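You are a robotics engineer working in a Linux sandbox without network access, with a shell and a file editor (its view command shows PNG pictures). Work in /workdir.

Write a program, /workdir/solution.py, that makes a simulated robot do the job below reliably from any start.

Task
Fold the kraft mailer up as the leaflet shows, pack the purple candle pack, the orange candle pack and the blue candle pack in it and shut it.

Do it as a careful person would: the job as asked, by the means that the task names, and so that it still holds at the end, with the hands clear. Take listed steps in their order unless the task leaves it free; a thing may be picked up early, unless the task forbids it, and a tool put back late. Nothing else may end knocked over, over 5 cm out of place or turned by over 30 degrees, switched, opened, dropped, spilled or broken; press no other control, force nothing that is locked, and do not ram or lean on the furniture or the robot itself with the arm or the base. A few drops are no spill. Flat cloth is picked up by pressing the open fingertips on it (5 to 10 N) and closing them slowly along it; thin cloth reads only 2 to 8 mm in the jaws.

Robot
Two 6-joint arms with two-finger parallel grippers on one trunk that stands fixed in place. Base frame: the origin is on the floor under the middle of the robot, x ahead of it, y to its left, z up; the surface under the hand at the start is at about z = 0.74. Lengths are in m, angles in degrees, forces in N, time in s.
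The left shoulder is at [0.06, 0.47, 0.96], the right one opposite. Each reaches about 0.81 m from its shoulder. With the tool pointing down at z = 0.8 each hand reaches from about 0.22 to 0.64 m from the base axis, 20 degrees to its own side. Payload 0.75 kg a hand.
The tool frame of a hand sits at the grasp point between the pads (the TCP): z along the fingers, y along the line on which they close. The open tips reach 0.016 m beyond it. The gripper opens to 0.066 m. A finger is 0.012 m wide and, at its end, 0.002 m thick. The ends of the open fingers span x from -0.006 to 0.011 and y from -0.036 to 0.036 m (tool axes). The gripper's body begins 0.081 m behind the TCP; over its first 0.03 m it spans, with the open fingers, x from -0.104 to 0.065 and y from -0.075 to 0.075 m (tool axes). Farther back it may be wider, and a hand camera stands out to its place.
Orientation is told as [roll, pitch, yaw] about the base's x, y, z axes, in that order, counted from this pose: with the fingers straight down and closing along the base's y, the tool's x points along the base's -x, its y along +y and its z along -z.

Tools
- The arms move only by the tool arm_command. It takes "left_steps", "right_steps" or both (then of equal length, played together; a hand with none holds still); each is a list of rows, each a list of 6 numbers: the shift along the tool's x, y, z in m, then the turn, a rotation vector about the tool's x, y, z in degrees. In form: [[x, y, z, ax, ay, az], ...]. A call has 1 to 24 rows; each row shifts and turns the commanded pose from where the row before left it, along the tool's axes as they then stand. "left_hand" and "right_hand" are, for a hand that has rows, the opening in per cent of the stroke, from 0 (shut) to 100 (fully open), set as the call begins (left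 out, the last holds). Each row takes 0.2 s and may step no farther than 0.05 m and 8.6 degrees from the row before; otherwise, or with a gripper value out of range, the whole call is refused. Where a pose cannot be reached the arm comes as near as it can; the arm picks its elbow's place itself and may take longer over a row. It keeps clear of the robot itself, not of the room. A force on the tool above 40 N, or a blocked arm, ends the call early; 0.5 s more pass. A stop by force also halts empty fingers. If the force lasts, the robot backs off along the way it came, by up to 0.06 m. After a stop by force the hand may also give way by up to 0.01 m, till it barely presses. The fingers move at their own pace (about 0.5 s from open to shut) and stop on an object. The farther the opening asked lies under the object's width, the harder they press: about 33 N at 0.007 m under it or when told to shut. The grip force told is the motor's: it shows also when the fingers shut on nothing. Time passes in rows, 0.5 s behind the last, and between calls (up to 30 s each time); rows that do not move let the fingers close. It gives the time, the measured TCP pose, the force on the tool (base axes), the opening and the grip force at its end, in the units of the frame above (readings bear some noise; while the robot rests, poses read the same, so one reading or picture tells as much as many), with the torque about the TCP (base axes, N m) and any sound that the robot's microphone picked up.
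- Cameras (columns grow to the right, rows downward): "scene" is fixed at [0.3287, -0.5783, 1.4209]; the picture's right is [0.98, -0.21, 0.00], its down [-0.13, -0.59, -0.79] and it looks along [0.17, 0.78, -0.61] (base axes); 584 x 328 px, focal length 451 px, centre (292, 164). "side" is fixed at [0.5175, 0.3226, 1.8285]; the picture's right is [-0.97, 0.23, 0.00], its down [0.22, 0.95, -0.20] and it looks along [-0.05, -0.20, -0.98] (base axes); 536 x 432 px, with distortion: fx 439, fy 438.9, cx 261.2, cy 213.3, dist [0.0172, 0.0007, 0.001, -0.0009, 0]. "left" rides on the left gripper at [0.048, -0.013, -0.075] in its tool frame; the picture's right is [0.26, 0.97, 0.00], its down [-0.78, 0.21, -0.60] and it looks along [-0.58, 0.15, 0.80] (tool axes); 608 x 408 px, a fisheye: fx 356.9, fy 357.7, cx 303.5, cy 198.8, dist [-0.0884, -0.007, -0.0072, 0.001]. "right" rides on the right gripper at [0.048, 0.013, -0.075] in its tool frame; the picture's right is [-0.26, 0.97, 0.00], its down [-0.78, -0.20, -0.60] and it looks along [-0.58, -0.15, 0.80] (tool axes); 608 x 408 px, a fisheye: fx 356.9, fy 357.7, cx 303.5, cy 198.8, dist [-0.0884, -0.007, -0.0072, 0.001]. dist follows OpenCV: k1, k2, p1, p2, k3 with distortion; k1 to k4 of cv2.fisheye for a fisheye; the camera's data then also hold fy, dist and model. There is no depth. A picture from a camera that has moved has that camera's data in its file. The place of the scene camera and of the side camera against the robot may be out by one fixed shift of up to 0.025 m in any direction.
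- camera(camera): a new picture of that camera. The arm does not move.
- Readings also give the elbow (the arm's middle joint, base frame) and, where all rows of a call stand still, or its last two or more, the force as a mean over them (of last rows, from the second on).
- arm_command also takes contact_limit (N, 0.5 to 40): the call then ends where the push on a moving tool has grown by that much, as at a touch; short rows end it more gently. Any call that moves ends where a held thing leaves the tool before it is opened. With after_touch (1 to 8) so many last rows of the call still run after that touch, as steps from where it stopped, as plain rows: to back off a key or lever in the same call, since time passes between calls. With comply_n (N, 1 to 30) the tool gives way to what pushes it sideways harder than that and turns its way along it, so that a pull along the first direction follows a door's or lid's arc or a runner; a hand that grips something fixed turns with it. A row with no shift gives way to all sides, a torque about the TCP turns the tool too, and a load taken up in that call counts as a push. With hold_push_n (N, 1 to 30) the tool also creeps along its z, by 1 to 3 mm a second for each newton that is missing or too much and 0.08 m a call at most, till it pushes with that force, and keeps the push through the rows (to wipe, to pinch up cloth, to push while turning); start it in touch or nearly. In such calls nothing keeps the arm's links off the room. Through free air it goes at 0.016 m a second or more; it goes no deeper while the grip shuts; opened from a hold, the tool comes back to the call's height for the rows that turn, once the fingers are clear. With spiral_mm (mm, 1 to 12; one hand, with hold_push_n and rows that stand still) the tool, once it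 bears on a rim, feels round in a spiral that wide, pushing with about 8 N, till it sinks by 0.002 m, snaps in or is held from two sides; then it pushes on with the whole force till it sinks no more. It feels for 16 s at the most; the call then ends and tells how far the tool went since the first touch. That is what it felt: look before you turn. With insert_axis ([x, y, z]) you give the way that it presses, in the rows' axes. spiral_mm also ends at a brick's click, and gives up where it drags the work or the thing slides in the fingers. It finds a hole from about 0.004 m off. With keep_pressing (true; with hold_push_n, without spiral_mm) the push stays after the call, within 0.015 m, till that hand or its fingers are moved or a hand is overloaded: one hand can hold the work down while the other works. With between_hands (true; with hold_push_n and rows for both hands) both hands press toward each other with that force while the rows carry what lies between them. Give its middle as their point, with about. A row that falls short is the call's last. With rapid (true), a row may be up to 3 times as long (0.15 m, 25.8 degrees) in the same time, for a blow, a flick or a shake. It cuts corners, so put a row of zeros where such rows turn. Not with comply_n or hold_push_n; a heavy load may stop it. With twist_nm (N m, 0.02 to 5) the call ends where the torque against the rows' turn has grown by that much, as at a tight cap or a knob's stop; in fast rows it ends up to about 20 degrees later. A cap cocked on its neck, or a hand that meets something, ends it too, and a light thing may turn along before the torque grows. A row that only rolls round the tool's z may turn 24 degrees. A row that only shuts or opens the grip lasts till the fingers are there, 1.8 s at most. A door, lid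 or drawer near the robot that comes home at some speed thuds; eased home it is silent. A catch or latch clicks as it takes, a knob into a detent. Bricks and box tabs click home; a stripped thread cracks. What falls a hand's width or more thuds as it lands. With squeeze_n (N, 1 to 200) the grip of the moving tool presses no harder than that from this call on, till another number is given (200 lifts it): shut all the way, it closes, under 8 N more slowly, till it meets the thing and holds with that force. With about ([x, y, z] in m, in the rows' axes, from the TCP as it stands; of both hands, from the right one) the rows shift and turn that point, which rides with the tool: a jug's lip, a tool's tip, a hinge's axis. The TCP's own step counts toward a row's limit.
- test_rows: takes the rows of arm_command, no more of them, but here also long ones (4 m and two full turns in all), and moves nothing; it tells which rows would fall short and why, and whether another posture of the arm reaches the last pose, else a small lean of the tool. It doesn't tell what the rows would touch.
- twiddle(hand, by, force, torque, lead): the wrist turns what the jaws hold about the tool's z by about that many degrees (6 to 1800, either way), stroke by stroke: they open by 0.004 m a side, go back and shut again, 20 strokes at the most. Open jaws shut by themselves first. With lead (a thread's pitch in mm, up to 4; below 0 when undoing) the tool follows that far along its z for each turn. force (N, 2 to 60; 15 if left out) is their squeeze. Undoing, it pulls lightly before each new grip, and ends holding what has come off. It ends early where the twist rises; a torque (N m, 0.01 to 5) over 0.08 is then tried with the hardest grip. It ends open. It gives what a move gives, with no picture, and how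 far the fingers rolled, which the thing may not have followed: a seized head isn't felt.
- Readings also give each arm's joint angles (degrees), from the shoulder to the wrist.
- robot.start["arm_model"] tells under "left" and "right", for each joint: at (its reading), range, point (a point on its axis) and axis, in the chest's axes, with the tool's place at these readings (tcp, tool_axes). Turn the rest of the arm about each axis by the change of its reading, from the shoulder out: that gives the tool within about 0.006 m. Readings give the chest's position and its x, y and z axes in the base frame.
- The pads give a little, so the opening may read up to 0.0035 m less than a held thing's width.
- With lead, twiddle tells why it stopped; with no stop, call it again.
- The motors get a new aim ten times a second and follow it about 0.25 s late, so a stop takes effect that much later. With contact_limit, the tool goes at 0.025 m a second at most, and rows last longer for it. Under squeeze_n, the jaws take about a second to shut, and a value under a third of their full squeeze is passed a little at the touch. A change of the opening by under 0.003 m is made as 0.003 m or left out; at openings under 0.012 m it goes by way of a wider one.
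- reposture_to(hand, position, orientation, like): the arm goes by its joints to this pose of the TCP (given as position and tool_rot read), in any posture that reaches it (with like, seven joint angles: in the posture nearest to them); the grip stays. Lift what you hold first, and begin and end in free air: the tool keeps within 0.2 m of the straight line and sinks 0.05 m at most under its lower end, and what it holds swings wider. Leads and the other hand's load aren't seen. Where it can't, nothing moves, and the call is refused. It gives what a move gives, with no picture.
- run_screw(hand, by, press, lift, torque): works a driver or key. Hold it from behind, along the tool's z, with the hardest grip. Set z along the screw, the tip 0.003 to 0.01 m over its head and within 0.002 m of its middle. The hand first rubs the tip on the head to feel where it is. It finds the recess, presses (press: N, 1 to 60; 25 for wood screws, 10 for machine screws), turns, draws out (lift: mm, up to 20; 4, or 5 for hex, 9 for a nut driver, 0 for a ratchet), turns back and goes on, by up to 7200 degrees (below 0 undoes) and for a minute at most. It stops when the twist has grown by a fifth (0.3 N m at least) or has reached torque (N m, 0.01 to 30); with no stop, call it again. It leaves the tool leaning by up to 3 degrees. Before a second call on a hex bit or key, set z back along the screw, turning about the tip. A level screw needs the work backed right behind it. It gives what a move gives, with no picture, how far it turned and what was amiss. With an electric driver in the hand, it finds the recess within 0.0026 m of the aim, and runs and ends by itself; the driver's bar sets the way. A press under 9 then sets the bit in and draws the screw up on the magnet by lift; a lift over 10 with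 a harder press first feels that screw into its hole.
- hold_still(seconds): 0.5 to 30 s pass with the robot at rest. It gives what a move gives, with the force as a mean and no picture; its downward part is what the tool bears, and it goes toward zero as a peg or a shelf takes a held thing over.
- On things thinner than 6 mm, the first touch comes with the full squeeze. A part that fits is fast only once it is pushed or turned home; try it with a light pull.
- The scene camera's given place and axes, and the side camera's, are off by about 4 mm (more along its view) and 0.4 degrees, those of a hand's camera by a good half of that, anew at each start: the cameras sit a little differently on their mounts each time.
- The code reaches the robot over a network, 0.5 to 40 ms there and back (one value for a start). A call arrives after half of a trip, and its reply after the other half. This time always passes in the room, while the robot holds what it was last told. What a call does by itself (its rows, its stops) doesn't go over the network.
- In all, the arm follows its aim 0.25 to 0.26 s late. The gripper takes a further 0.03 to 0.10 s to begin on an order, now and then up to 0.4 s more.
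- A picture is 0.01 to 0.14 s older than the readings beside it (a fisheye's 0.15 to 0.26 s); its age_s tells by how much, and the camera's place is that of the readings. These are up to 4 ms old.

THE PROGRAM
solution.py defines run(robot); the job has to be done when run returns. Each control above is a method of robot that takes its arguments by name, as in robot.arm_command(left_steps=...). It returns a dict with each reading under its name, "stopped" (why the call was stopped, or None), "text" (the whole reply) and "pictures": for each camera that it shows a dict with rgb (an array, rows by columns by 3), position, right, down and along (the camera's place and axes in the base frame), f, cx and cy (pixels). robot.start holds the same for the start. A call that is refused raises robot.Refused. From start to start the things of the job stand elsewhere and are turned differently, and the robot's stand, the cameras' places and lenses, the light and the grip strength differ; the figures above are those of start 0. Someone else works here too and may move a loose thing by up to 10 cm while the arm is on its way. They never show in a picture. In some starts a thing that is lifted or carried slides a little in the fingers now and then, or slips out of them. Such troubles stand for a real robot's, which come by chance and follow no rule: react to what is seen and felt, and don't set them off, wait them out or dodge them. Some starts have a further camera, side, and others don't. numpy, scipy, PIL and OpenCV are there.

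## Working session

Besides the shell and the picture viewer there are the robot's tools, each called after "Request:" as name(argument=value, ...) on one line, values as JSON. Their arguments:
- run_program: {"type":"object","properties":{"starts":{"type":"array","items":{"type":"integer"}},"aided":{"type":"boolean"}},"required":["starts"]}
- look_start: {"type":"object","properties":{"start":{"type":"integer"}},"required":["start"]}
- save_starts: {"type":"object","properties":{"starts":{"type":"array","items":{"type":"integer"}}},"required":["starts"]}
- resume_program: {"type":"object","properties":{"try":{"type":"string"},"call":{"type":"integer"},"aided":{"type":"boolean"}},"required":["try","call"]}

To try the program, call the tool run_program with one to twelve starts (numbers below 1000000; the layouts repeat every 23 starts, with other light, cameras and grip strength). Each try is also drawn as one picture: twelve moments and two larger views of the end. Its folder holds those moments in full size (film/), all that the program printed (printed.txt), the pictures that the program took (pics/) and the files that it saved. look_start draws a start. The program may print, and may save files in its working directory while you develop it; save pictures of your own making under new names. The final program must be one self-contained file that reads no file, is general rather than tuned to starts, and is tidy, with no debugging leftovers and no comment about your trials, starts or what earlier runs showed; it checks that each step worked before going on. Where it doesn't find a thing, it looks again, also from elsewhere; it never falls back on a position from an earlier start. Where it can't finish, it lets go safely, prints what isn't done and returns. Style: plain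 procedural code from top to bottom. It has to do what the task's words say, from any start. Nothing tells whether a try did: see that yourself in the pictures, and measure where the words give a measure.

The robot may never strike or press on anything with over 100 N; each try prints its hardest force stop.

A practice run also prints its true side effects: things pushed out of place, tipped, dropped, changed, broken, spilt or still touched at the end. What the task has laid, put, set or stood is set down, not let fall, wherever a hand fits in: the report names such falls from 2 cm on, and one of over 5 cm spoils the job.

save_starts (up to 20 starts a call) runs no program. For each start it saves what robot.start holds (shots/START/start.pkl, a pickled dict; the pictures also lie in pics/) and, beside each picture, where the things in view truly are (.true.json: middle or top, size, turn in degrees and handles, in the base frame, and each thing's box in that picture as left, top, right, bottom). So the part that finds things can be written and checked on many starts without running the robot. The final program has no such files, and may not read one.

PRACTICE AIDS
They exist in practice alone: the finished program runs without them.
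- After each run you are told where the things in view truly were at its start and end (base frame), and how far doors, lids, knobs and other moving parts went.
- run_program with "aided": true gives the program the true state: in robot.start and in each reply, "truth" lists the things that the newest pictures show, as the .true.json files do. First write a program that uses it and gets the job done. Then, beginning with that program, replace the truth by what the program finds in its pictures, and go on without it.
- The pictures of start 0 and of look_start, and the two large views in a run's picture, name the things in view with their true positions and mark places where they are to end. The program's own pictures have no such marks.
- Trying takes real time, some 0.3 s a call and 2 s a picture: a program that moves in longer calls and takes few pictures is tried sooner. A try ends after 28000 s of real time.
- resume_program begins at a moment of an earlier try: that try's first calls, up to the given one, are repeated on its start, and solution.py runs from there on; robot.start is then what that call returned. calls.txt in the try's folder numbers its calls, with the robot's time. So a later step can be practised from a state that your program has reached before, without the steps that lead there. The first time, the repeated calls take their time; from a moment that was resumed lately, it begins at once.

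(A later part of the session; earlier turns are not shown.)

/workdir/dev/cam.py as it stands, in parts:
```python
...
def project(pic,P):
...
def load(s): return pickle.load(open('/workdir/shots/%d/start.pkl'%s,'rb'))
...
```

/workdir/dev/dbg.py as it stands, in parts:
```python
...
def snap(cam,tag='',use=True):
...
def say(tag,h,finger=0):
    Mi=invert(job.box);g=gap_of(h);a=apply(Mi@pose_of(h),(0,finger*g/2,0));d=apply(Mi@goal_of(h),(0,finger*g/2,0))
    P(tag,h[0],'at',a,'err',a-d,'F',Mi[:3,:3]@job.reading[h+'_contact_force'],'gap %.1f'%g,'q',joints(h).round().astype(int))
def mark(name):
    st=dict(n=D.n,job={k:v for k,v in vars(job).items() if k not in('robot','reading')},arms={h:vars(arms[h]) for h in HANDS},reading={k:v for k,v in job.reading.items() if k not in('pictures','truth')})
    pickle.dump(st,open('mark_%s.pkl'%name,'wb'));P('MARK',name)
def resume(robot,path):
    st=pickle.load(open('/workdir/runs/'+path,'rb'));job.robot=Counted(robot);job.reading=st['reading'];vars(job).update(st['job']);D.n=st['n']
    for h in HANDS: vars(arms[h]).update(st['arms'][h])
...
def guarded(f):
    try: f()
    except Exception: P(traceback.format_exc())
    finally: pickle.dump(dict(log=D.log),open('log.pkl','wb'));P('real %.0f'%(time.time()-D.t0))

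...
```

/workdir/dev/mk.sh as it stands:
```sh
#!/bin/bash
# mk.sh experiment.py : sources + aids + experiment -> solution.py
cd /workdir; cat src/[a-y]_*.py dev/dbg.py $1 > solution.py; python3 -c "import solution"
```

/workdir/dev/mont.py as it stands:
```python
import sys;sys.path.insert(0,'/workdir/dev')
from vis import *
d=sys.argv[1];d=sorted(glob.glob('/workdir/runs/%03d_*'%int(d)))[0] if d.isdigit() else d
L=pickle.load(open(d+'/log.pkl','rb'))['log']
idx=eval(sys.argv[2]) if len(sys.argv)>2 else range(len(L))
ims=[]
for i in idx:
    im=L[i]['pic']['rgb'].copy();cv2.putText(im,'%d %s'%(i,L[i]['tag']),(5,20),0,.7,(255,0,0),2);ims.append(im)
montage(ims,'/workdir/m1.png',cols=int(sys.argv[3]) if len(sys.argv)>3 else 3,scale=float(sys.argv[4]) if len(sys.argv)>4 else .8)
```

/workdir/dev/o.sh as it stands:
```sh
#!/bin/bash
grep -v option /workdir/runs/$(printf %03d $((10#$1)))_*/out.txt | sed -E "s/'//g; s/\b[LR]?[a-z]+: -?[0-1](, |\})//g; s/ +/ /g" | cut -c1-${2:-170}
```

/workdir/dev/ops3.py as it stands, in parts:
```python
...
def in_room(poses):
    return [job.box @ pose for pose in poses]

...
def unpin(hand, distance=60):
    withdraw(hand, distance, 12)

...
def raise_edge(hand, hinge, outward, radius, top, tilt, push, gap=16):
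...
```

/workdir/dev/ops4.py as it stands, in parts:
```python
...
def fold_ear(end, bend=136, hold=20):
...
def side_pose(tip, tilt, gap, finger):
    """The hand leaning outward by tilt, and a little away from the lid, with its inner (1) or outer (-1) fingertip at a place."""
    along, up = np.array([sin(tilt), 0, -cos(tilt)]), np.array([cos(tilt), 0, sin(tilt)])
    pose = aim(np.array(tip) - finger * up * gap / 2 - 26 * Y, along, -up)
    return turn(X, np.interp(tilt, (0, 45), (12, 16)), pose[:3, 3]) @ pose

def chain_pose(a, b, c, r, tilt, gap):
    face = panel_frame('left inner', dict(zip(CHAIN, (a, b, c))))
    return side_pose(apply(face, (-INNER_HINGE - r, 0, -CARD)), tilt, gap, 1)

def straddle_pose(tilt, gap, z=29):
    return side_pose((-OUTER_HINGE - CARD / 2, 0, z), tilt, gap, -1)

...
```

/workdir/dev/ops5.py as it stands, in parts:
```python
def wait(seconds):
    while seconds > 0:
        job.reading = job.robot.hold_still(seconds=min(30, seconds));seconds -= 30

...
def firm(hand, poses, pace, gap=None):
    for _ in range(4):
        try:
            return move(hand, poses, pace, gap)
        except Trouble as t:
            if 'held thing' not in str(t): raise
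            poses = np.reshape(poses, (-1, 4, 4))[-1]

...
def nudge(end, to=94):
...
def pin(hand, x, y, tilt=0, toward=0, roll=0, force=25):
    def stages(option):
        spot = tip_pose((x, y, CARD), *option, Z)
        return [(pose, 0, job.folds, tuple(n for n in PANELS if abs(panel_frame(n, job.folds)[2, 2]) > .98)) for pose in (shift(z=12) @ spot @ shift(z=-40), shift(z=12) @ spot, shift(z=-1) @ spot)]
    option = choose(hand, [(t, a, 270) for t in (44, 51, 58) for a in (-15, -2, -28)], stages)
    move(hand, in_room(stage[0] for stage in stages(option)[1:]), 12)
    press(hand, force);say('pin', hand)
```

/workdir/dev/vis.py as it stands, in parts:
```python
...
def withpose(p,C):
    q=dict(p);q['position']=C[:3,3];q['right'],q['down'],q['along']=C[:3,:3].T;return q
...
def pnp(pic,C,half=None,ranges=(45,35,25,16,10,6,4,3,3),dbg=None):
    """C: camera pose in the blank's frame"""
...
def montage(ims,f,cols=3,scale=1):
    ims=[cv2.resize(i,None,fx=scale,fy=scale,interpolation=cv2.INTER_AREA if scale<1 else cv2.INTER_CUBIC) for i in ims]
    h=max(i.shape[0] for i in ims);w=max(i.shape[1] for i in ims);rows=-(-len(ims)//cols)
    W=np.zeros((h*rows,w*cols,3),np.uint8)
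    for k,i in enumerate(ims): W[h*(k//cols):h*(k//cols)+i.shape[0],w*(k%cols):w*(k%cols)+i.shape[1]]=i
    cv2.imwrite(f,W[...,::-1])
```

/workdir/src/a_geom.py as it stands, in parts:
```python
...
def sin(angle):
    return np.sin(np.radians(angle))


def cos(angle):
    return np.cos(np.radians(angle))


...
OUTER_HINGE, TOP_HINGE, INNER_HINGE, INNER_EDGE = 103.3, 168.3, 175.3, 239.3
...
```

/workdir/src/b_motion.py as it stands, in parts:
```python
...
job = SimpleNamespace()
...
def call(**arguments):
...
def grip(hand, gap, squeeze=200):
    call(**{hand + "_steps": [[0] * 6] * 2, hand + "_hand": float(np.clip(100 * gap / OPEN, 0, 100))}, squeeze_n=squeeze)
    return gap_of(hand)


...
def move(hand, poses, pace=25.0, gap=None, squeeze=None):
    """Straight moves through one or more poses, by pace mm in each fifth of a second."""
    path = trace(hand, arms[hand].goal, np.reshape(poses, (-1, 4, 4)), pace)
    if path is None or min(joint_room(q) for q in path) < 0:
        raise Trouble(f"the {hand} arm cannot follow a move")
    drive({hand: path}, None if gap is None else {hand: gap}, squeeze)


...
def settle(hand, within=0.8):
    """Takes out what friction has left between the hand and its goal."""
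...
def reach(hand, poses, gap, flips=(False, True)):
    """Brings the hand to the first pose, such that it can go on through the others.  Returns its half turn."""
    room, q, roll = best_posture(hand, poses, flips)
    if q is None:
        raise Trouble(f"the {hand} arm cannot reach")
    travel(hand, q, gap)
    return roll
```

View /workdir/m1.png

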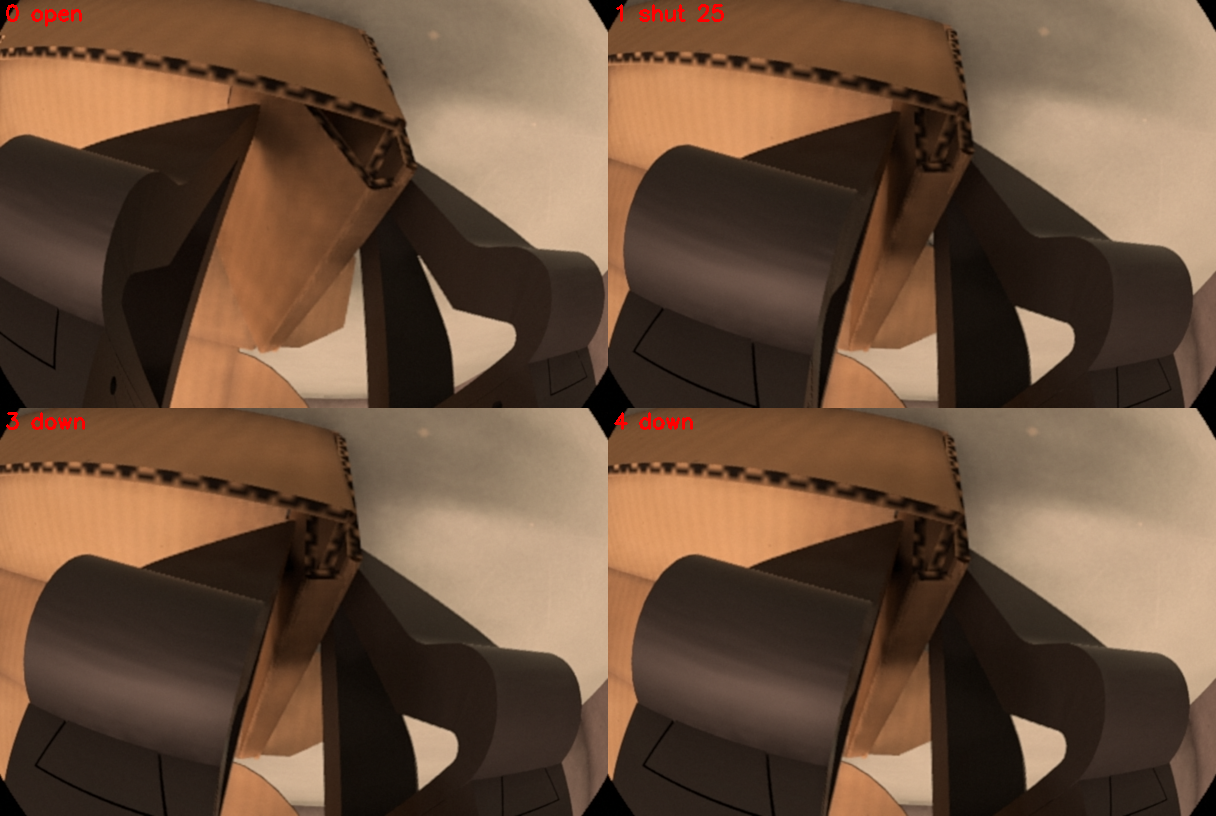

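```bash
cd /workdir; python3 - <<'E'
import json,glob
seen=set()
for f in glob.glob('shots/*/pics/*.true.json'):
    for t in json.load(open(f))['things']:
        if t['name'].startswith('kraft') and t['name'] not in seen:
            seen.add(t['name']); print(t['name'], {k:v for k,v in t.items() if k in('shut_open',)}, 'H' if 'handles' in t else '', [k for k in t if k not in('name','centre','handles','moves','axis','pivot','now','shut_open','box')])
E
grep -h "gap [0-9.]*$" runs/04[56]*/out.txt | grep -v " at " | head -5
cat > dev/e15.py <<'E'

def run(robot):
    resume(robot,'046_start3/mark_walls.pkl');guarded(go)
def go():
    job.folds['left back ear']=-13
    unpin('right');pin('right',85,0,44,-15,270)
    fold_ear('back',136,8);nudge('back');fold_ear('front',136,8);nudge('front');mark('ears')
    raise_edge('left',(-172,0,0),-X,INNER_EDGE-172,52,48,11,0);snap('left','raised');mark('raised')
    flat = lambda x, z: side_pose((x, 0, z + 1), 48, 0, 1)
    first = [flat(-252, 30), flat(-252, 3), flat(-228, 3)]
    carry = [(0, [(10, 4, 8, 52, 48), (22, 9, 11, 51, 48), (35, 13, 14, 50, 48)]), (22, [(47, 18, 18, 48, 48)]), (44, [(60, 24, 22, 45, 48)]),
             (62, [(70, 29, 27, 42, 48), (80, 36, 34, 40, 47), (86, 43, 41, 38, 46)])]
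    later = [(60, [(45, 27)]), (45, [(32, 29), (16, 30), (0, 30)]), (30, [(0, 28)])]
    every = first + [chain_pose(*k, g) for g, ks in carry for k in ks] + [straddle_pose(t, g, z) for g, ks in later for t, z in ks]
    roll = reach('left', in_room(every), 0, (False,))
    move('left', job.box @ first[1], 10);settle('left')
    move('left', job.box @ first[2], 8)
    for g, ks in carry:
        move('left', in_room(chain_pose(*k, g) for k in ks), 12, g)
    snap('left', 'carry', False);mark('carried')
    for g, ks in later:
        firm('left', in_room(straddle_pose(t, g, z) for t, z in ks), 12, g);say('straddle %s' % (ks[-1],), 'left', 1);snap('left', 'straddle', False)
    mark('straddled')
    firm('left', job.box@straddle_pose(0, 20, 25), 12, 20);say('20', 'left', 1);snap('left','20',False)
    firm('left', job.box@straddle_pose(0, 15, 23), 12, 15);say('15', 'left', 1);snap('left','15',False)
    for sq in (4,6,9,13):
        call(left_steps=[[0]*6]*5,left_hand=0,squeeze_n=sq);wait(1);say('sq%d %.1f'%(sq,job.reading['left_gripper_force']), 'left', 1);snap('left','sq%d'%sq,False)
    grip('left',45);wait(1);snap('left','open',False);snap('side','open',False)
E
dev/mk.sh "dev/ops3.py dev/ops4.py dev/ops5.py dev/e15.py"
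```

```text
kraft mailer {}  ['size', 'yaw', 'tilt', 'foot_top_z']
kraft mailer inside {}  ['top', 'size', 'yaw']
kraft mailer front wall {'shut_open': [90.0, 0.0]}  []
kraft mailer left front ear {'shut_open': [90.0, 0.0]} H []
kraft mailer right front ear {'shut_open': [90.0, 0.0]} H []
kraft mailer left outer wall {'shut_open': [90.0, 0.0]}  []
kraft mailer right outer wall {'shut_open': [90.0, 0.0]}  []
kraft mailer back wall {'shut_open': [90.0, 0.0]}  []
kraft mailer left wall top {'shut_open': [90.0, 0.0]}  []
kraft mailer left back ear {'shut_open': [90.0, 0.0]} H []
kraft mailer right back ear {'shut_open': [90.0, 0.0]} H []
kraft mailer right wall top {'shut_open': [90.0, 0.0]}  []
kraft mailer lid {'shut_open': [90.0, 0.0]}  []
kraft mailer right inner wall {'shut_open': [90.0, 0.0]} H []
kraft mailer right lid wing {'shut_open': [90.0, 0.0]} H []
kraft mailer left inner wall {'shut_open': [90.0, 0.0]} H []
kraft mailer left lid wing {'shut_open': [90.0, 0.0]} H []
#81 t119 gap 1.7
#108 t159 flap gap 4.0
```

Request:
resume_program(try="046_start3", call=131, aided=true)

```text
start 3: the program ran to its end; ended at 346 s after 96 calls; force stops 0; side effects: mailer is still touched; mailer left inner is still touched; picture: runs/049_start3/film.png
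truly, at the start (base frame, m): kraft mailer middle [0.362, 0.038, 0.741], turned -51.0 degrees; candle pack middle [0.321, -0.263, 0.787], turned -179.0 degrees; kraft mailer inside top [0.365, 0.041, 0.743], turned -51.0 degrees; candle pack middle [0.322, -0.327, 0.787], turned -179.0 degrees; candle pack middle [0.324, -0.391, 0.787], turned -179.0 degrees; kraft mailer front wall middle [0.295, -0.016, 0.741], turned to 0.0 degrees (shut 90.0, open 0.0); order rack middle [0.322, -0.327, 0.756], turned -179.0 degrees; kraft mailer left front ear middle [0.218, 0.08, 0.741], turned to -0.0 degrees (shut 90.0, open 0.0); kraft mailer right front ear middle [0.374, -0.112, 0.741], turned to -0.0 degrees (shut 90.0, open 0.0); kraft mailer left outer wall middle [0.277, 0.144, 0.741], turned to -0.0 degrees (shut 90.0, open 0.0); red t-shirt middle [0.67, -0.457, 0.767], its own corners (two of the hem, then the upper outer ends) [[0.644, -0.534, 0.745], [0.567, -0.38, 0.745], [0.695, -0.393, 0.745], [0.683, -0.478, 0.745]], the middle of its top edge [0.697, -0.39, 0.746], 19% lying open; kraft mailer right outer wall middle [0.448, -0.067, 0.741], turned to -0.0 degrees (shut 90.0, open 0.0); kraft mailer back wall middle [0.43, 0.093, 0.741], turned to -0.0 degrees (shut 90.0, open 0.0); kraft mailer left wall top middle [0.254, 0.171, 0.741], turned to -0.0 degrees (shut 90.0, open 0.0); plastic tray middle [0.65, -0.47, 0.758], turned -90.0 degrees; kraft mailer left back ear middle [0.35, 0.188, 0.741], turned to 0.0 degrees (shut 90.0, open 0.0)
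truly, at the end (base frame, m): kraft mailer middle [0.409, 0.24, 0.742], turned -104.0 degrees; candle pack middle [0.321, -0.263, 0.787], turned -179.0 degrees; kraft mailer inside top [0.413, 0.239, 0.743], turned -104.0 degrees; candle pack middle [0.322, -0.327, 0.787], turned -179.0 degrees; candle pack middle [0.324, -0.391, 0.787], turned -179.0 degrees; kraft mailer left front ear middle [0.4, 0.346, 0.775], turned to 89.1 degrees (shut 90.0, open 0.0); kraft mailer left outer wall middle [0.434, 0.342, 0.774], turned to 88.1 degrees (shut 90.0, open 0.0); kraft mailer left inner wall middle [0.429, 0.321, 0.781], turned to 80.1 degrees (shut 90.0, open 0.0); kraft mailer left wall top middle [0.434, 0.339, 0.808], turned to 71.4 degrees (shut 90.0, open 0.0); kraft mailer right outer wall middle [0.376, 0.108, 0.742], turned to 0.5 degrees (shut 90.0, open 0.0); kraft mailer right front ear middle [0.322, 0.134, 0.772], turned to -0.8 degrees (shut 90.0, open 0.0); kraft mailer right back ear middle [0.449, 0.103, 0.767], turned to -10.1 degrees (shut 90.0, open 0.0); kraft mailer right wall top middle [0.368, 0.073, 0.742], turned to 1.1 degrees (shut 90.0, open 0.0); kraft mailer front wall middle [0.352, 0.254, 0.773], turned to 82.4 degrees (shut 90.0, open 0.0); kraft mailer left back ear middle [0.509, 0.343, 0.767], turned to -10.5 degrees (shut 90.0, open 0.0); kraft mailer right inner wall middle [0.359, 0.039, 0.743], turned to 0.3 degrees (shut 90.0, open 0.0)
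truly, parts that move: kraft mailer front wall turns from 90 (shut) to 0 (open) degrees: 0 at the start, 0 to 140.2 on the way, 82.4 at the end; kraft mailer left front ear turns from 90 (shut) to 0 (open) degrees: -0 at the start, -9.2 to 138 on the way, 89.1 at the end; kraft mailer right front ear turns from 90 (shut) to 0 (open) degrees: -0 at the start, -7.9 to 1.2 on the way, -0.8 at the end; kraft mailer left outer wall turns from 90 (shut) to 0 (open) degrees: -0 at the start, -0 to 89.1 on the way, 88.1 at the end; kraft mailer right outer wall turns from 90 (shut) to 0 (open) degrees: -0 at the start, -0 to 0.8 on the way, 0.5 at the end; kraft mailer back wall turns from 90 (shut) to 0 (open) degrees: -0 at the start, -0 to 95 on the way, 62.3 at the end; kraft mailer left wall top turns from 90 (shut) to 0 (open) degrees: -0 at the start, -0 to 83.6 on the way, 71.4 at the end; kraft mailer left back ear turns from 90 (shut) to 0 (open) degrees: 0 at the start, -24 to 0 on the way, -10.5 at the end
```

```bash
cd /workdir; dev/o.sh 49 200 | sed -E 's/ q \[.*//; s/\(\[0[^)]*\)//'; python3 dev/mont.py 49 "[0,1,2,3]" 2 0.9
```

```text
#135 t215 pin r at [85.2 0.1 7. ] err [0.2 0.1 1.5] F [ 6.3 -2.6 24.2] gap 0.0
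#140 t227 ear l at [-72.6 26.8 23.4] err [3.3 0.4 3.1] F [ 1.1 -7. 4.2] gap 0.0
#141 t227 [0] ear left  {Lbaea: -13, Rbaea: -10, ba: 76, Lwi: 13, fr: 83, 
#143 t236 [1] held left  {Lbaea: -13, Rbaea: -10, ba: 76, Lwi: 13, fr: 83, 
#146 t239 [2] ear free left  {Rbaea: -10, Lbaea: -13, Lwi: 13, ba: 76, fr: 83, 
#151 t250 nudge l at [-87.9 56.1 48.7] err [0.1 0.9 2. ] F [-3. 13.2 -5.7] gap 0.0
#152 t250 [3] nudged side  {Lbaea: -6, Lwi: 14, Rbaea: -10, ba: 95, fr: 83}
#155 t252 [4] free side  {Lwi: 14, Rbaea: -10, Lbaea: -9, ba: 88, fr: 83, 
#158 t261 ear l at [-74. -29.1 19.9] err [ 1.3 -2.5 -0. ] F [-4.1 6.6 -6.1] gap 0.0
#159 t261 [5] ear left  {Lfrea: 136, Rbaea: -10, fr: 78, Lbaea: -9, ba: 88, 
#161 t270 [6] held left  {Lfrea: 138, Rbaea: -10, fr: 77, Lbaea: -9, ba: 88, 
#164 t273 [7] ear free left  {Rbaea: -10, Lfrea: 81, ba: 88, Lbaea: -9, fr: 76}
#169 t283 nudge l at [-88.4 -59. 46. ] err [-0.4 -3.3 -0.7] F [-1.2 -3.4 -5.8] gap 0.0
#170 t283 [8] nudged side  {Lfrea: 81, Rbaea: -10, fr: 85, ba: 88, 
#173 t285 [9] free side  {Rbaea: -10, Lfrea: 81, ba: 88, fr: 84, 
#173 t285 MARK ears
#182 t296 down l at [-246.4 0.1 -1.2] err [-0.1 0.1 -0.2] F [ 1.9 -2.8 6.6] gap 0.0
#183 t298 in l at [-234.2 -2.1 -1.3] err [ 0.1 -2.1 -0.3] F [-17.1 6.1 -1.8] gap 0.0
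#184 t302 arc l at [-206.3 -4.1 42.9] err [ 4. -4.1 -6.1] F [-8.1 6.8 -3.6] gap 0.0
#185 t302 [10] arc left  {Lin: 26, Rbaea: -10, Lto: 21, Lou: 4, ba: 88, fr: 84, 
#188 t304 [11] raised left  {Rbaea: -10, Lin: 9, ba: 88, fr: 84, Lto: 6}
#188 t304 MARK raised
#201 t323 [12] carry left  {Lto: 61, Lin: 26, Lfrea: 86, Lou: 76, Rbaea: -10, ba: 71, Lbaea: -19, fr: 82}
#201 t323 MARK carried
#202 t324 straddle (45, 27) l at [-107.6 -18.7 32.3] err [-3.1 1.5 4.2] F [-2.8 1. 4.6] gap 59.4
#203 t324 [13] straddle left  {Lfrea: 87, Lto: 72, Lin: 25, Lou: 79, Rbaea: -10, fr: 82, Lbaea: -19, ba: 69}
#204 t328 straddle (0, 30) l at [-103.6 -25.7 32.4] err [1.3 0.3 2.4] F [-2.1 -6.1 3.1] gap 45.2
#205 t328 [14] straddle left  {Lfrea: 89, Lin: 53, Lto: 84, Lou: 88, Rbaea: -10, fr: 82, ba: 68, Lbaea: -19}
#206 t329 straddle (0, 28) l at [-103.5 -24.6 31.4] err [1.3 1.4 3.4] F [1.7 1.9 4.2] gap 30.0
#207 t329 [15] straddle left  {Lfrea: 89, Lin: 70, Lou: 89, Lto: 82, Rbaea: -10, fr: 82, Lbaea: -18, ba: 66}
#207 t329 MARK straddled
#208 t330 20 l at [-102.6 -23.6 30.4] err [1.3 2.4 5.4] F [ 0.6 -0.1 10.1] gap 18.2
#209 t330 [16] 20 left  {Lfrea: 89, Lin: 83, Lou: 89, Lto: 84, Rbaea: -10, fr: 82, Lbaea: -16, ba: 65}
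#210 t331 15 l at [-102.5 -21.6 29.5] err [3.2 4.4 6.5] F [ 1.1 -0.4 9.8] gap 16.8
#211 t331 [17] 15 left  {Lfrea: 89, Lin: 87, Lou: 89, Lto: 81, Rbaea: -10, fr: 82, Lbaea: -13, ba: 63}
#213 t334 sq4 4.0 l at [-103.4 -20.8 29.6] err [2.5 5.2 6.6] F [1.5 1.2 8.3] gap 17.2
#214 t334 [18] sq4 left  {Lfrea: 89, Lin: 87, Lou: 89, Lto: 81, Rbaea: -10, fr: 82, Lbaea: -11, ba: 63}
#216 t337 sq6 4.3 l at [-103.5 -20.6 29.5] err [2.4 5.4 6.5] F [1.7 2.1 8. ] gap 17.2
#217 t337 [19] sq6 left  {Lfrea: 89, Lin: 87, Lou: 89, Lto: 81, Rbaea: -10, fr: 82, Lbaea: -11, ba: 62}
#219 t340 sq9 7.1 l at [-103.3 -20.9 29.5] err [2.1 5.1 6.5] F [ 1.2 -1.4 7.2] gap 16.2
#220 t340 [20] sq9 left  {Lfrea: 89, Lin: 90, Lou: 89, Lto: 79, Rbaea: -10, fr: 82, Lbaea: -11, ba: 62}
#222 t343 sq13 10.4 l at [-103. -20.7 29. ] err [2.2 5.3 6. ] F [1.9 3. 7.6] gap 15.8
#223 t343 [21] sq13 left  {Lfrea: 89, Lin: 92, Lou: 89, Lto: 78, Rbaea: -10, fr: 82, Lbaea: -11, ba: 62}
#226 t346 [22] open left  {Lfrea: 89, Lou: 88, Lin: 80, Lto: 71, Rbaea: -10, fr: 82, Lbaea: -10, ba: 62}
#227 t346 [23] open side  {Lfrea: 89, Lou: 88, Lin: 80, Lto: 71, Rbaea: -10, fr: 82, Lbaea: -10, ba: 62}
#227 t346 real 275
```

View /workdir/m1.png

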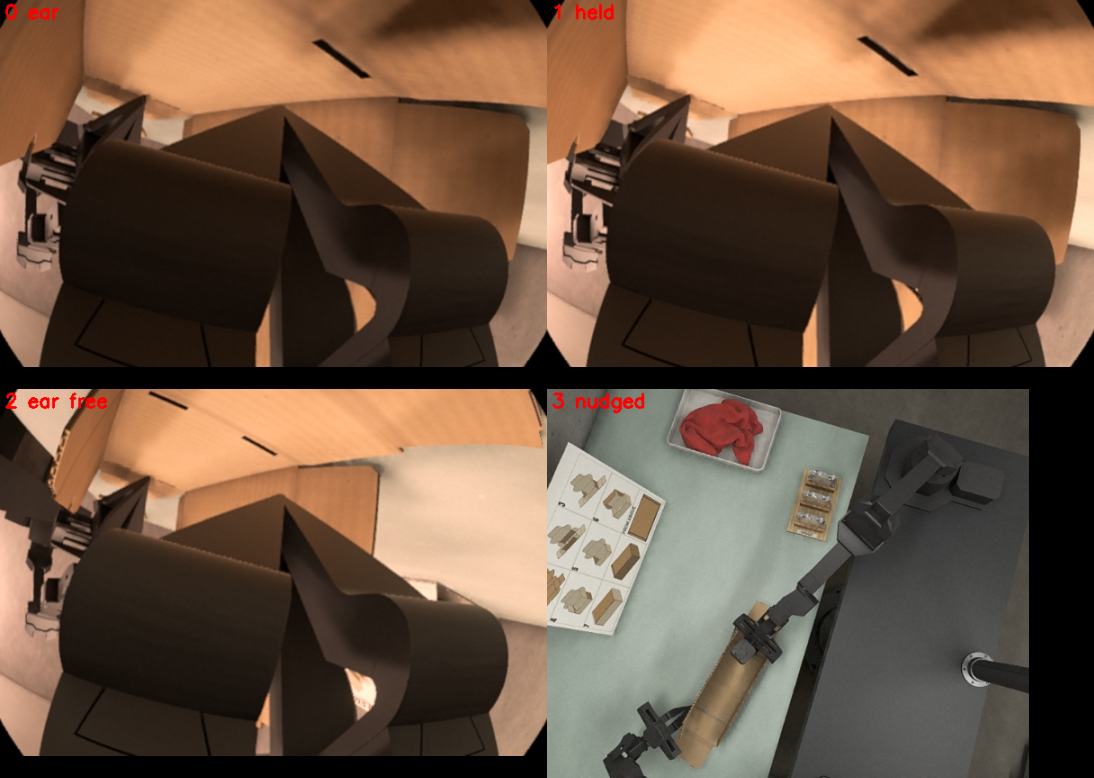

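```bash
cd /workdir; cat dev/vis.py | cut -c1-220; cat dev/cam.py | cut -c1-200; python3 - <<'E'
import pickle,glob,numpy as np
for r in ('047','048','049'):
    L=pickle.load(open('runs/%s_start3/log.pkl'%r,'rb'))['log']
    for i,l in enumerate(L):
        f={t['name'][13:]:t.get('now') for t in l['truth'] if t['name'].startswith('kraft')}
        if 'left inner wall' in f and 'left wall top' in f and 'left outer wall' in f and f['left outer wall']>80:
            a,b,c=np.radians(np.cumsum([f['left outer wall'],f['left wall top'],f['left inner wall']]))
            x=103.3+65*np.cos(a)+7*np.cos(b)+66*np.cos(c);z=1.5+65*np.sin(a)+7*np.sin(b)+66*np.sin(c)-1.5*abs(np.cos(c))
            print(r,i,l['tag'],f['left outer wall'],f['left wall top'],f['left inner wall'],'x %.1f z %.1f'%(x,z))
E
```

```text
from lib import *
from cam import *
from scipy import ndimage as ndi
HALF=[(0,-108.3),(5.5,-109.8),(9.5,-113.6),None,(12,-119),(99,-119),None,(102,-117.7),(127,-115.7),(149,-101.5),(149,-61),(145.5,-57.3),None,(151,-55.3),(169,-55.3),None,(172,-51.7),(239.3,-48),(239.3,-39),None,(239.3,-1
TH=.003
def outline(half=None,ds=4):
    half=half or HALF;P=[];N=[]
    for a,b in zip(half,half[1:]):
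        if a is None or b is None: continue
        a=np.array(a,float);b=np.array(b,float);L=np.linalg.norm(b-a);t=(b-a)/L;n=max(1,int(L/ds))
        for i in range(n):
            for s in(1,-1):
                P.append((a+(b-a)*(i+.5)/n)*[s,1]);N.append([t[1]*s,-t[0]])
    return np.c_[np.array(P)/1000,np.zeros(len(P))],np.c_[np.array(N),np.zeros(len(P))]
def campose(p):
    R=np.array([p['right'],p['down'],p['along']]).T;u,_,v=np.linalg.svd(R);return T(p['position'],u@v)
def withpose(p,C):
    q=dict(p);q['position']=C[:3,3];q['right'],q['down'],q['along']=C[:3,:3].T;return q
def feat(rgb):
    f=cv2.GaussianBlur(rgb.astype(np.float32),(0,0),.8)
    return np.log(f[...,0]+6)-.5*np.log(f[...,2]+6)-.5*np.log(f[...,1]+6),f.mean(2)
def step(C,d): return C@T(d[:3],rv(d[3:]))
def pnp(pic,C,half=None,ranges=(45,35,25,16,10,6,4,3,3),dbg=None):
    """C: camera pose in the blank's frame"""
    P0,N=outline(half);k,g=feat(pic['rgb']);H,W=k.shape
    bright=np.percentile(g,80);bad=ndi.binary_dilation(ndi.binary_opening(g<.5*bright,iterations=3),iterations=3).astype(np.float32)
    for rg in ranges:
        P=P0.copy();P[:,2]=np.where(((C[:3,3]-P)*N).sum(1)>0,0,TH)
        q=withpose(pic,C);uv=project(q,P);tn=project(q,P+.001*np.cross([0,0,1],N))-uv
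        n=np.c_[tn[:,1],-tn[:,0]];n/=np.linalg.norm(n,axis=1)[:,None];n*=np.sign(((project(q,P+.001*N)-uv)*n).sum(1))[:,None]
        s=np.arange(-rg-4,rg+4.1,.5);X=(uv[:,None]+s[None,:,None]*n[:,None]).astype(np.float32)
        K=cv2.remap(k,X[...,0],X[...,1],cv2.INTER_LINEAR);B=cv2.remap(bad,X[...,0],X[...,1],cv2.INTER_LINEAR,borderValue=1)
        G=-ndi.gaussian_filter1d(K,2.5,axis=1,order=1)*(ndi.maximum_filter1d(B,7,axis=1)<.1)
        Gw=G*np.exp(-.5*(s/rg)**2);Gw[:,:8]=0;Gw[:,-8:]=0
        j=Gw.argmax(1).clip(1,len(s)-2);i=np.arange(len(j));a,b,c=G[i,j-1],G[i,j],G[i,j+1]
        good=(b>.018)&(b>=a*.97)&(b>=c*.97)&(a>0)&(c>0)&(((P-C[:3,3])@C[:3,2])>.02)
        e=s[j]+.5*np.clip(.5*(a-c)/(a-2*b+c-1e-9),-1,1)
        J=np.stack([((project(withpose(pic,step(C,d)),P)-uv)*n).sum(1)/1e-5 for d in np.eye(6)*1e-5],1)
        J,e=J[good],e[good]
        if len(e)<15: return C,None
        pr=np.diag(1/np.array([.02]*3+[.1]*3)**2)*(max(1,rg/3)**2*4 if rg>5 else .3)
        d=np.zeros(6)
        for it in range(8):
            r=e-J@d;w=1/(1+(r/max(.6,rg/5))**2);A=(J.T*w)@J+pr;d=np.linalg.solve(A,(J.T*w)@e)
        C=step(C,d)
    if dbg is not None:
        im=pic['rgb'].copy()
        for u,gd in zip(uv,good):
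            if 0<=u[0]<W and 0<=u[1]<H: im[int(u[1]+.5)%H,int(u[0]+.5)%W]=(0,0,255) if gd else (255,0,0)
        dbg.append(im)
    vis=(B[:,len(s)//2]<.1).sum()
    return C,dict(n=int((abs(r)<1.5).sum()),vis=int(vis),rms=float(np.sqrt((w*r*r).sum()/w.sum())),cov=np.linalg.inv(A))
def montage(ims,f,cols=3,scale=1):
    ims=[cv2.resize(i,None,fx=scale,fy=scale,interpolation=cv2.INTER_AREA if scale<1 else cv2.INTER_CUBIC) for i in ims]
    h=max(i.shape[0] for i in ims);w=max(i.shape[1] for i in ims);rows=-(-len(ims)//cols)
    W=np.zeros((h*rows,w*cols,3),np.uint8)
    for k,i in enumerate(ims): W[h*(k//cols):h*(k//cols)+i.shape[0],w*(k%cols):w*(k%cols)+i.shape[1]]=i
    cv2.imwrite(f,W[...,::-1])
import numpy as np, cv2, json, pickle, glob
def project(pic,P):
    P=np.asarray(P,float)
    d=P-np.array(pic['position'])
    R=np.array([pic['right'],pic['down'],pic['along']])
    c=d@R.T
    x,y=c[...,0]/c[...,2],c[...,1]/c[...,2]
    k=pic.get('dist');m=pic.get('model')
    if m=='fisheye':
        r=np.hypot(c[...,0],c[...,1])+1e-12;t=np.arctan2(r,c[...,2])
        td=t*(1+k[0]*t**2+k[1]*t**4+k[2]*t**6+k[3]*t**8)
        x,y=c[...,0]/r*td,c[...,1]/r*td
    elif k is not None:
        r2=x*x+y*y;g=1+k[0]*r2+k[1]*r2**2+k[4]*r2**3
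        x,y=x*g+2*k[2]*x*y+k[3]*(r2+2*x*x),y*g+k[2]*(r2+2*y*y)+2*k[3]*x*y
    return np.stack([pic['f']*x+pic['cx'],pic.get('fy',pic['f'])*y+pic['cy']],-1)
def ray(pic,uv):
    uv=np.asarray(uv,float).reshape(-1,1,2)
    K=np.array([[pic['f'],0,pic['cx']],[0,pic.get('fy',pic['f']),pic['cy']],[0,0,1]])
    k=pic.get('dist')
    if pic.get('model')=='fisheye': n=cv2.fisheye.undistortPoints(uv,K,np.array(k))
    else: n=cv2.undistortPoints(uv,K,np.array(k if k is not None else [0.]*5))
    n=n.reshape(-1,2)
    R=np.array([pic['right'],pic['down'],pic['along']])
    d=np.c_[n,np.ones(len(n))]@R
    return d/np.linalg.norm(d,axis=1)[:,None]
def tri(obs):
    A=np.zeros((3,3));b=np.zeros(3)
    for pic,uv in obs:
        d=ray(pic,uv)[0];M=np.eye(3)-np.outer(d,d);A+=M;b+=M@np.array(pic['position'])
    return np.linalg.solve(A,b)
def load(s): return pickle.load(open('/workdir/shots/%d/start.pkl'%s,'rb'))
def truth(s):
    th={}
    for f in glob.glob('/workdir/shots/%d/pics/*.true.json'%s):
        for t in json.load(open(f))['things']:
            k=t['name']
            if k=='candle pack': k+=str(t['centre'])
            th[k]=t
    return th
def loadpic(f):
    p=json.load(open(f[:-4]+'.json')); p['rgb']=cv2.imread(f)[...,::-1].copy(); return p
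def rect(pic,c,yaw,x0,x1,y0,y1,res,z=0.743):
    X,Y=np.meshgrid(np.arange(x0,x1,res),np.arange(y1,y0,-res))
    a=np.radians(yaw)
    P=np.stack([c[0]+X*np.cos(a)-Y*np.sin(a),c[1]+X*np.sin(a)+Y*np.cos(a),0*X+z],-1)
    uv=project(pic,P).astype(np.float32)
    return cv2.remap(pic['rgb'],uv[...,0],uv[...,1],cv2.INTER_CUBIC)
047 0 open 88.6 64.7 87.2 x 66.1 z 11.4
047 1 shut 30 89.9 69.6 110.4 x 96.7 z 2.9
047 2 up 89.9 68.5 111.5 x 96.8 z 3.1
047 3 open 86.0 54.8 80.9 x 53.1 z 25.7
048 0 open 88.1 64.3 88.5 x 67.2 z 11.3
048 1 shut 25 89.9 69.3 110.7 x 96.8 z 3.0
048 2 down 89.9 69.7 110.3 x 96.7 z 2.9
048 3 down 89.9 70.5 109.6 x 96.8 z 2.8
048 4 down 89.9 70.5 109.6 x 96.8 z 2.8
048 5 down 89.9 71.0 109.2 x 96.9 z 2.8
048 6 open 88.0 62.1 89.6 x 66.2 z 12.2
049 14 straddle 88.1 83.6 53.4 x 51.9 z 19.7
049 15 straddle 88.6 82.2 70.3 x 66.1 z 9.1
049 16 20 89.0 83.5 83.4 x 81.4 z 3.0
049 17 15 89.1 81.2 86.9 x 82.8 z 3.0
049 18 sq4 89.0 81.0 87.2 x 82.9 z 3.0
049 19 sq6 89.0 80.9 87.3 x 82.9 z 3.0
049 20 sq9 89.1 79.2 89.9 x 84.0 z 3.0
049 21 sq13 89.1 78.0 91.7 x 84.7 z 3.0
049 22 open 88.1 71.4 80.1 x 65.5 z 11.2
049 23 open 88.1 71.4 80.1 x 65.5 z 11.2
```

```bash
cd /workdir; cat dev/t5.py | cut -c1-200 | head -40; grep -n "^HALF" dev/vis.py | cut -c200-700; cat dev/lib.py | head -20 | cut -c1-160; ls runs/005_start3 runs/005_start3/pics | head -50
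```

```text
from vis import *
from scipy.optimize import least_squares
out=pickle.load(open('/tmp/res2.pkl','rb'))
def grav(h,q):
    M,J,pts,ax=fk(h,q,True)
    ms=[(0.8,pts[1]*.3+pts[2]*.7,2),(.7,(pts[2]+pts[3])/2,4),(.3,pts[3]+.04*M[:3,2],5),(.6,pts[3]+.11*M[:3,2]-.015*M[:3,0],6)]
    return np.array([sum(np.cross(p-pts[j],[0,0,-9.81*m])@ax[j] for m,p,k in ms if j<k) for j in range(6)])
for st in out:
    M=mailer(load(st)['truth']) if 0 else T(truth(st)['kraft mailer']['centre'][:2]+[.74],Rz(truth(st)['kraft mailer']['yaw']))
    for h in('left','right'):
        O=[o for o in out[st] if o[0]==h]
        G=[grav(h,o[1]) for o in O];L=[np.linalg.cholesky(np.linalg.inv(o[5]['cov']*.3+np.diag([.0004]*3+[.002]*3)**2)).T for o in O]
        def f(x,mode,show=False):
            r=[];E=[]
            for o,g,l in zip(O,G,L):
                q=ik(h,o[2]);dq=x[:6].copy()
                if mode>=1: dq+=x[12:18]*g
                if mode>=2: dq+=x[18:24]*np.tanh(g/.05)
                if mode>=3: dq+=x[24:30]*np.sign(ik(h,o[6])-q)
                A=fk(h,q+dq);X=np.linalg.inv(o[2])@o[3]@T(x[6:9],rv(x[9:12]))
                D=np.linalg.inv(M@T([x[30],x[31],0],rv([0,0,x[32]]))@o[4])@A@X;d=np.r_[D[:3,3],Rot.from_matrix(D[:3,:3]).as_rotvec()];r.append(l@d)
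                E.append((M@T([x[30],x[31],0],rv([0,0,x[32]]))@o[4]@np.linalg.inv(X))[:3,3]-A[:3,3])
            if show: return np.array(E)*1000
            return np.r_[np.concatenate(r),x[:6]/.03,x[6:9]/.003,x[9:12]/.005,x[12:18]/.02,x[18:30]/.01,x[30:32]/.0004,x[32]/.004]
        for mode in range(4):
            s=least_squares(f,np.zeros(33),args=(mode,),loss='soft_l1',x_scale=.01);x=s.x
            print(st,h,mode,round(s.cost),len(O),np.sqrt((f(x,mode,True)**2).mean(0)).round(1),'off',np.degrees(x[:6]).round(1),*((('cam',(x[6:9]*1000).round(1),np.degrees(x[9:12]).round(1)),) if mode
9.3,-39),None,(239.3,-16),(239.3,16),None,(239.3,39),(239.3,48),(172,51.7),None,(169,55.3),(151,55.3),None,(145.5,57.3),(149,61),(149,101.5),(127,115.7),(108,117.3),None,(110,126.5),(125,138),(137,151),(149,168),(149,199.5),(95,219.5),None,(88,229),(88,266),(84.5,277),(77,283),(70,284.5),(0,284.5)]
import numpy as np, os, sys, time, pickle, cv2
from scipy.spatial.transform import Rotation as Rot
np.set_printoptions(precision=4,suppress=True,linewidth=200)
R0=np.diag([-1.,1,-1])
def rot(rpy): return Rot.from_euler('xyz',rpy,degrees=True).as_matrix()@R0
def rpy(R): return Rot.from_matrix(R@R0).as_euler('xyz',degrees=True)
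def rv(v): return Rot.from_rotvec(v).as_matrix()
def Rz(a): return rv([0,0,np.radians(a)])
def Ry(a): return rv([0,np.radians(a),0])
def Rx(a): return rv([np.radians(a),0,0])
def T(p,R):
    M=np.eye(4);M[:3,:3]=R;M[:3,3]=p;return M
def meas(r,h): return T(r[h+'_position'],rot(r[h+'_tool_rot']))
def rows_between(A,B,n):
    w=Rot.from_matrix(A[:3,:3].T@B[:3,:3]).as_rotvec();R=A[:3,:3];out=[]
    for i in range(n):
        out.append([float(x) for x in list(R.T@(B[:3,3]-A[:3,3])/n)+list(np.degrees(w)/n)]);R=R@rv(w/n)
    return out
def nrows(A,B,step,ang=8):
    w=Rot.from_matrix(A[:3,:3].T@B[:3,:3]).magnitude()
runs/005_start3:
calls.txt
film
film.png
log.pkl
pics
printed.txt
solution.py

runs/005_start3/pics:
000_left.json
000_left.png
000_right.json
000_right.png
000_scene.json
000_scene.png
000_side.json
000_side.png
002_scene.json
002_scene.png
003_side.json
003_side.png
008_left.json
008_left.png
013_left.json
013_left.png
018_left.json
018_left.png
023_left.json
023_left.png
028_left.json
028_left.png
033_left.json
033_left.png
038_left.json
038_left.png
043_left.json
043_left.png
048_left.json
048_left.png
053_left.json
053_left.png
058_left.json
058_left.png
063_left.json
063_left.png
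067_left.json
067_left.png
073_left.json
073_left.png
```

```bash
cd /workdir; ls /tmp/res2.pkl; cat > dev/t9.py <<'E'
from vis import *
out=pickle.load(open('/tmp/res2.pkl','rb'))
L=pickle.load(open('/workdir/runs/005_start3/log.pkl','rb'))
print(type(L), len(L)); 
o=out[3][0]; print([type(x) for x in o], len(out[3]))
l=L[3] if isinstance(L,list) else L['log'][3]; print(type(l), l.keys() if hasattr(l,'keys') else [type(x) for x in l])
E
cd dev; python3 t9.py; cat t4.py | cut -c1-200 | head -30; grep -l res2 *.py
```

```text
/tmp/res2.pkl
<class 'dict'> 2
[<class 'str'>, <class 'numpy.ndarray'>, <class 'numpy.ndarray'>, <class 'numpy.ndarray'>, <class 'numpy.ndarray'>, <class 'dict'>, <class 'numpy.ndarray'>, <class 'dict'>] 40
<class 'dict'> dict_keys(['tag', 'cam', 'pic', 'truth', 'read', 'cmd'])
from vis import *
import vis
from scipy.optimize import least_squares
res=pickle.load(open('/tmp/res.pkl','rb'))
out={}
for st in res:
    out[st]=[]
    for l,C,inf in res[st]:
        C,inf=pnp(l['pic'],C,ranges=(4,3,3));out[st].append((l['cam'],joints(l['read'],l['cam']),meas(l['read'],l['cam']),campose(l['pic']),C,inf,l['cmd'][l['cam']],l['read']))
    print(st,np.mean([o[5]['rms'] for o in out[st]]))
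pickle.dump(out,open('/tmp/res2.pkl','wb'))
t4.py
t5.py
t9.py
```

```bash
cd /workdir; cat > dev/t9.py <<'E'
from vis import *
res=pickle.load(open('/tmp/res.pkl','rb'))
def rectify(pic,C,x0,x1,y0,y1,r,z=.003):
    X,Y=np.meshgrid(np.arange(x0,x1,r),np.arange(y1,y0,-r));uv=project(withpose(pic,C),np.stack([X/1000,Y/1000,0*X+z],-1)).astype(np.float32)
    ok=cv2.remap(np.ones(pic['rgb'].shape[:2],np.float32),uv[...,0],uv[...,1],cv2.INTER_LINEAR)>.99
    im=cv2.remap(pic['rgb'],uv[...,0],uv[...,1],cv2.INTER_CUBIC);im[~ok]=0
    return im
ims=[];prof=[]
for st in res:
    for l,C,inf in res[st]:
        C,inf=pnp(l['pic'],C,ranges=(4,3,3))
        for s in(1,-1):
          for e in (1,-1):
            d=np.linalg.norm(C[:3,3]-(s*.096,e*.028,0))
            if d<.22:
                im=rectify(l['pic'],C,s*96-14,s*96+14,e*28-20,e*28+20,.1).astype(float)
                g=im.mean(2)[120:280].mean(0);bg=np.r_[g[:60],g[-40:]]
                if bg.min()<.7*bg.max() or bg.mean()<60: continue
                dk=np.where(g<(g.min()+np.median(bg))/2)[0]
                if len(dk)<10: continue
                xs=(s*96-14+.1*dk[[0,-1]]);gy=im.mean(2)[:,dk[3]:dk[-3]].mean(1);dy=np.where(gy<(g.min()+np.median(bg))/2)[0]
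                print(st,s,e,'d %.0f'%(d*1000),xs.round(1),'mid %.1f w %.1f'%(abs(xs.mean()),xs[1]-xs[0]),(e*28+20-.1*dy[[0,-1]]).round(1),'camx %.0f'%(C[0,3]*1000-s*96))
                ims.append(im.astype(np.uint8))
montage(ims[:10],'/workdir/m1.png',5,.8)
E
cd dev; python3 t9.py | head -40
```

```text
3 1 1 d 207 [93.8 95.4] mid 94.6 w 1.6 [40.6 18.2] camx 57
3 1 -1 d 174 [93.4 94.6] mid 94.0 w 1.2 [-16.5 -39.4] camx 57
3 1 1 d 196 [97.4 98.8] mid 98.1 w 1.4 [39.8 17.1] camx -43
3 1 -1 d 158 [97.4 98.4] mid 97.9 w 1.0 [-17.5 -40.3] camx -43
3 1 -1 d 205 [96.7 98.3] mid 97.5 w 1.6 [-17.4 -40.1] camx -115
3 1 1 d 218 [ 93.4 103.6] mid 98.5 w 10.2 [39.7  8.1] camx 2
3 1 -1 d 210 [ 93.3 109.9] mid 101.6 w 16.6 [ -8. -40.] camx 2
3 -1 1 d 211 [-99.6 -98.2] mid 98.9 w 1.4 [40.4 16.9] camx 34
22 -1 1 d 216 [-96.7 -95.1] mid 95.9 w 1.6 [39.2  8.1] camx -105
22 1 1 d 216 [97.  98.9] mid 98.0 w 1.9 [38.6 16.3] camx -64
22 1 -1 d 177 [97.  98.5] mid 97.8 w 1.5 [-17.9 -40.3] camx -64
22 -1 1 d 219 [-105.7  -96.1] mid 100.9 w 9.6 [40.2 17.2] camx 7
22 -1 -1 d 193 [-106.   -98.8] mid 102.4 w 7.2 [-16.9 -47.9] camx 7
22 1 1 d 185 [97.2 98.6] mid 97.9 w 1.4 [40.1 17.4] camx -44
22 1 -1 d 149 [97.3 98.2] mid 97.8 w 0.9 [-17.2 -39.9] camx -44
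22 1 1 d 153 [95.1 96. ] mid 95.5 w 0.9 [39.9 17.3] camx 48
22 1 -1 d 157 [95.1 96.3] mid 95.7 w 1.2 [-17.  -39.7] camx 48
22 -1 1 d 190 [-95.4 -93.9] mid 94.7 w 1.5 [39.7 17. ] camx -60
22 -1 -1 d 155 [-95.2 -93.9] mid 94.6 w 1.3 [-17.1 -39.9] camx -60
22 1 1 d 218 [93.9 95.5] mid 94.7 w 1.6 [38.3 15.2] camx 97
22 1 1 d 198 [ 93.9 104.6] mid 99.2 w 10.7 [40.2 16.5] camx 5
22 1 -1 d 193 [ 93.5 104. ] mid 98.8 w 10.5 [ -9.2 -40.5] camx 5
22 1 -1 d 219 [96.8 98.5] mid 97.7 w 1.7 [-17.5 -39.8] camx -100
22 -1 -1 d 216 [-98.7 -96.9] mid 97.8 w 1.8 [-17.4 -39.8] camx 92
12 -1 1 d 200 [-98.8 -96. ] mid 97.4 w 2.8 [48.  17.5] camx -154
12 -1 -1 d 214 [-98.5 -95.8] mid 97.2 w 2.7 [-17.1 -39.5] camx -154
12 1 1 d 209 [ 95.8 104.5] mid 100.2 w 8.7 [40.6 31.8] camx -21
12 1 -1 d 181 [ 99. 100.] mid 99.5 w 1.0 [-16.9 -40.4] camx -21
12 1 1 d 192 [94.  95.7] mid 94.8 w 1.7 [39.9 17.5] camx 74
12 1 -1 d 166 [93.9 95.3] mid 94.6 w 1.4 [-17.2 -39.8] camx 74
12 1 -1 d 218 [ 93.8 104. ] mid 98.9 w 10.2 [-16.5 -47.9] camx -10
12 1 1 d 189 [93.3 94.6] mid 93.9 w 1.3 [40.  17.3] camx 52
12 1 -1 d 174 [93.1 94.4] mid 93.8 w 1.3 [-16.8 -39.6] camx 52
12 1 1 d 202 [97.6 99.2] mid 98.4 w 1.6 [39.5 16.8] camx -47
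12 1 -1 d 206 [97.4 99. ] mid 98.2 w 1.6 [-17.2 -40.2] camx -47
12 1 1 d 216 [94.3 95.9] mid 95.1 w 1.6 [39.5 17.3] camx 72
12 1 -1 d 188 [93.5 94.9] mid 94.2 w 1.4 [-17.1 -39.7] camx 72
12 1 1 d 190 [ 98.6 100. ] mid 99.3 w 1.4 [40.1 17.3] camx -56
12 1 -1 d 174 [ 98.6 100. ] mid 99.3 w 1.4 [-17.  -47.9] camx -56
12 1 1 d 212 [ 98.8 106. ] mid 102.4 w 7.2 [39.7  8.1] camx -22
```

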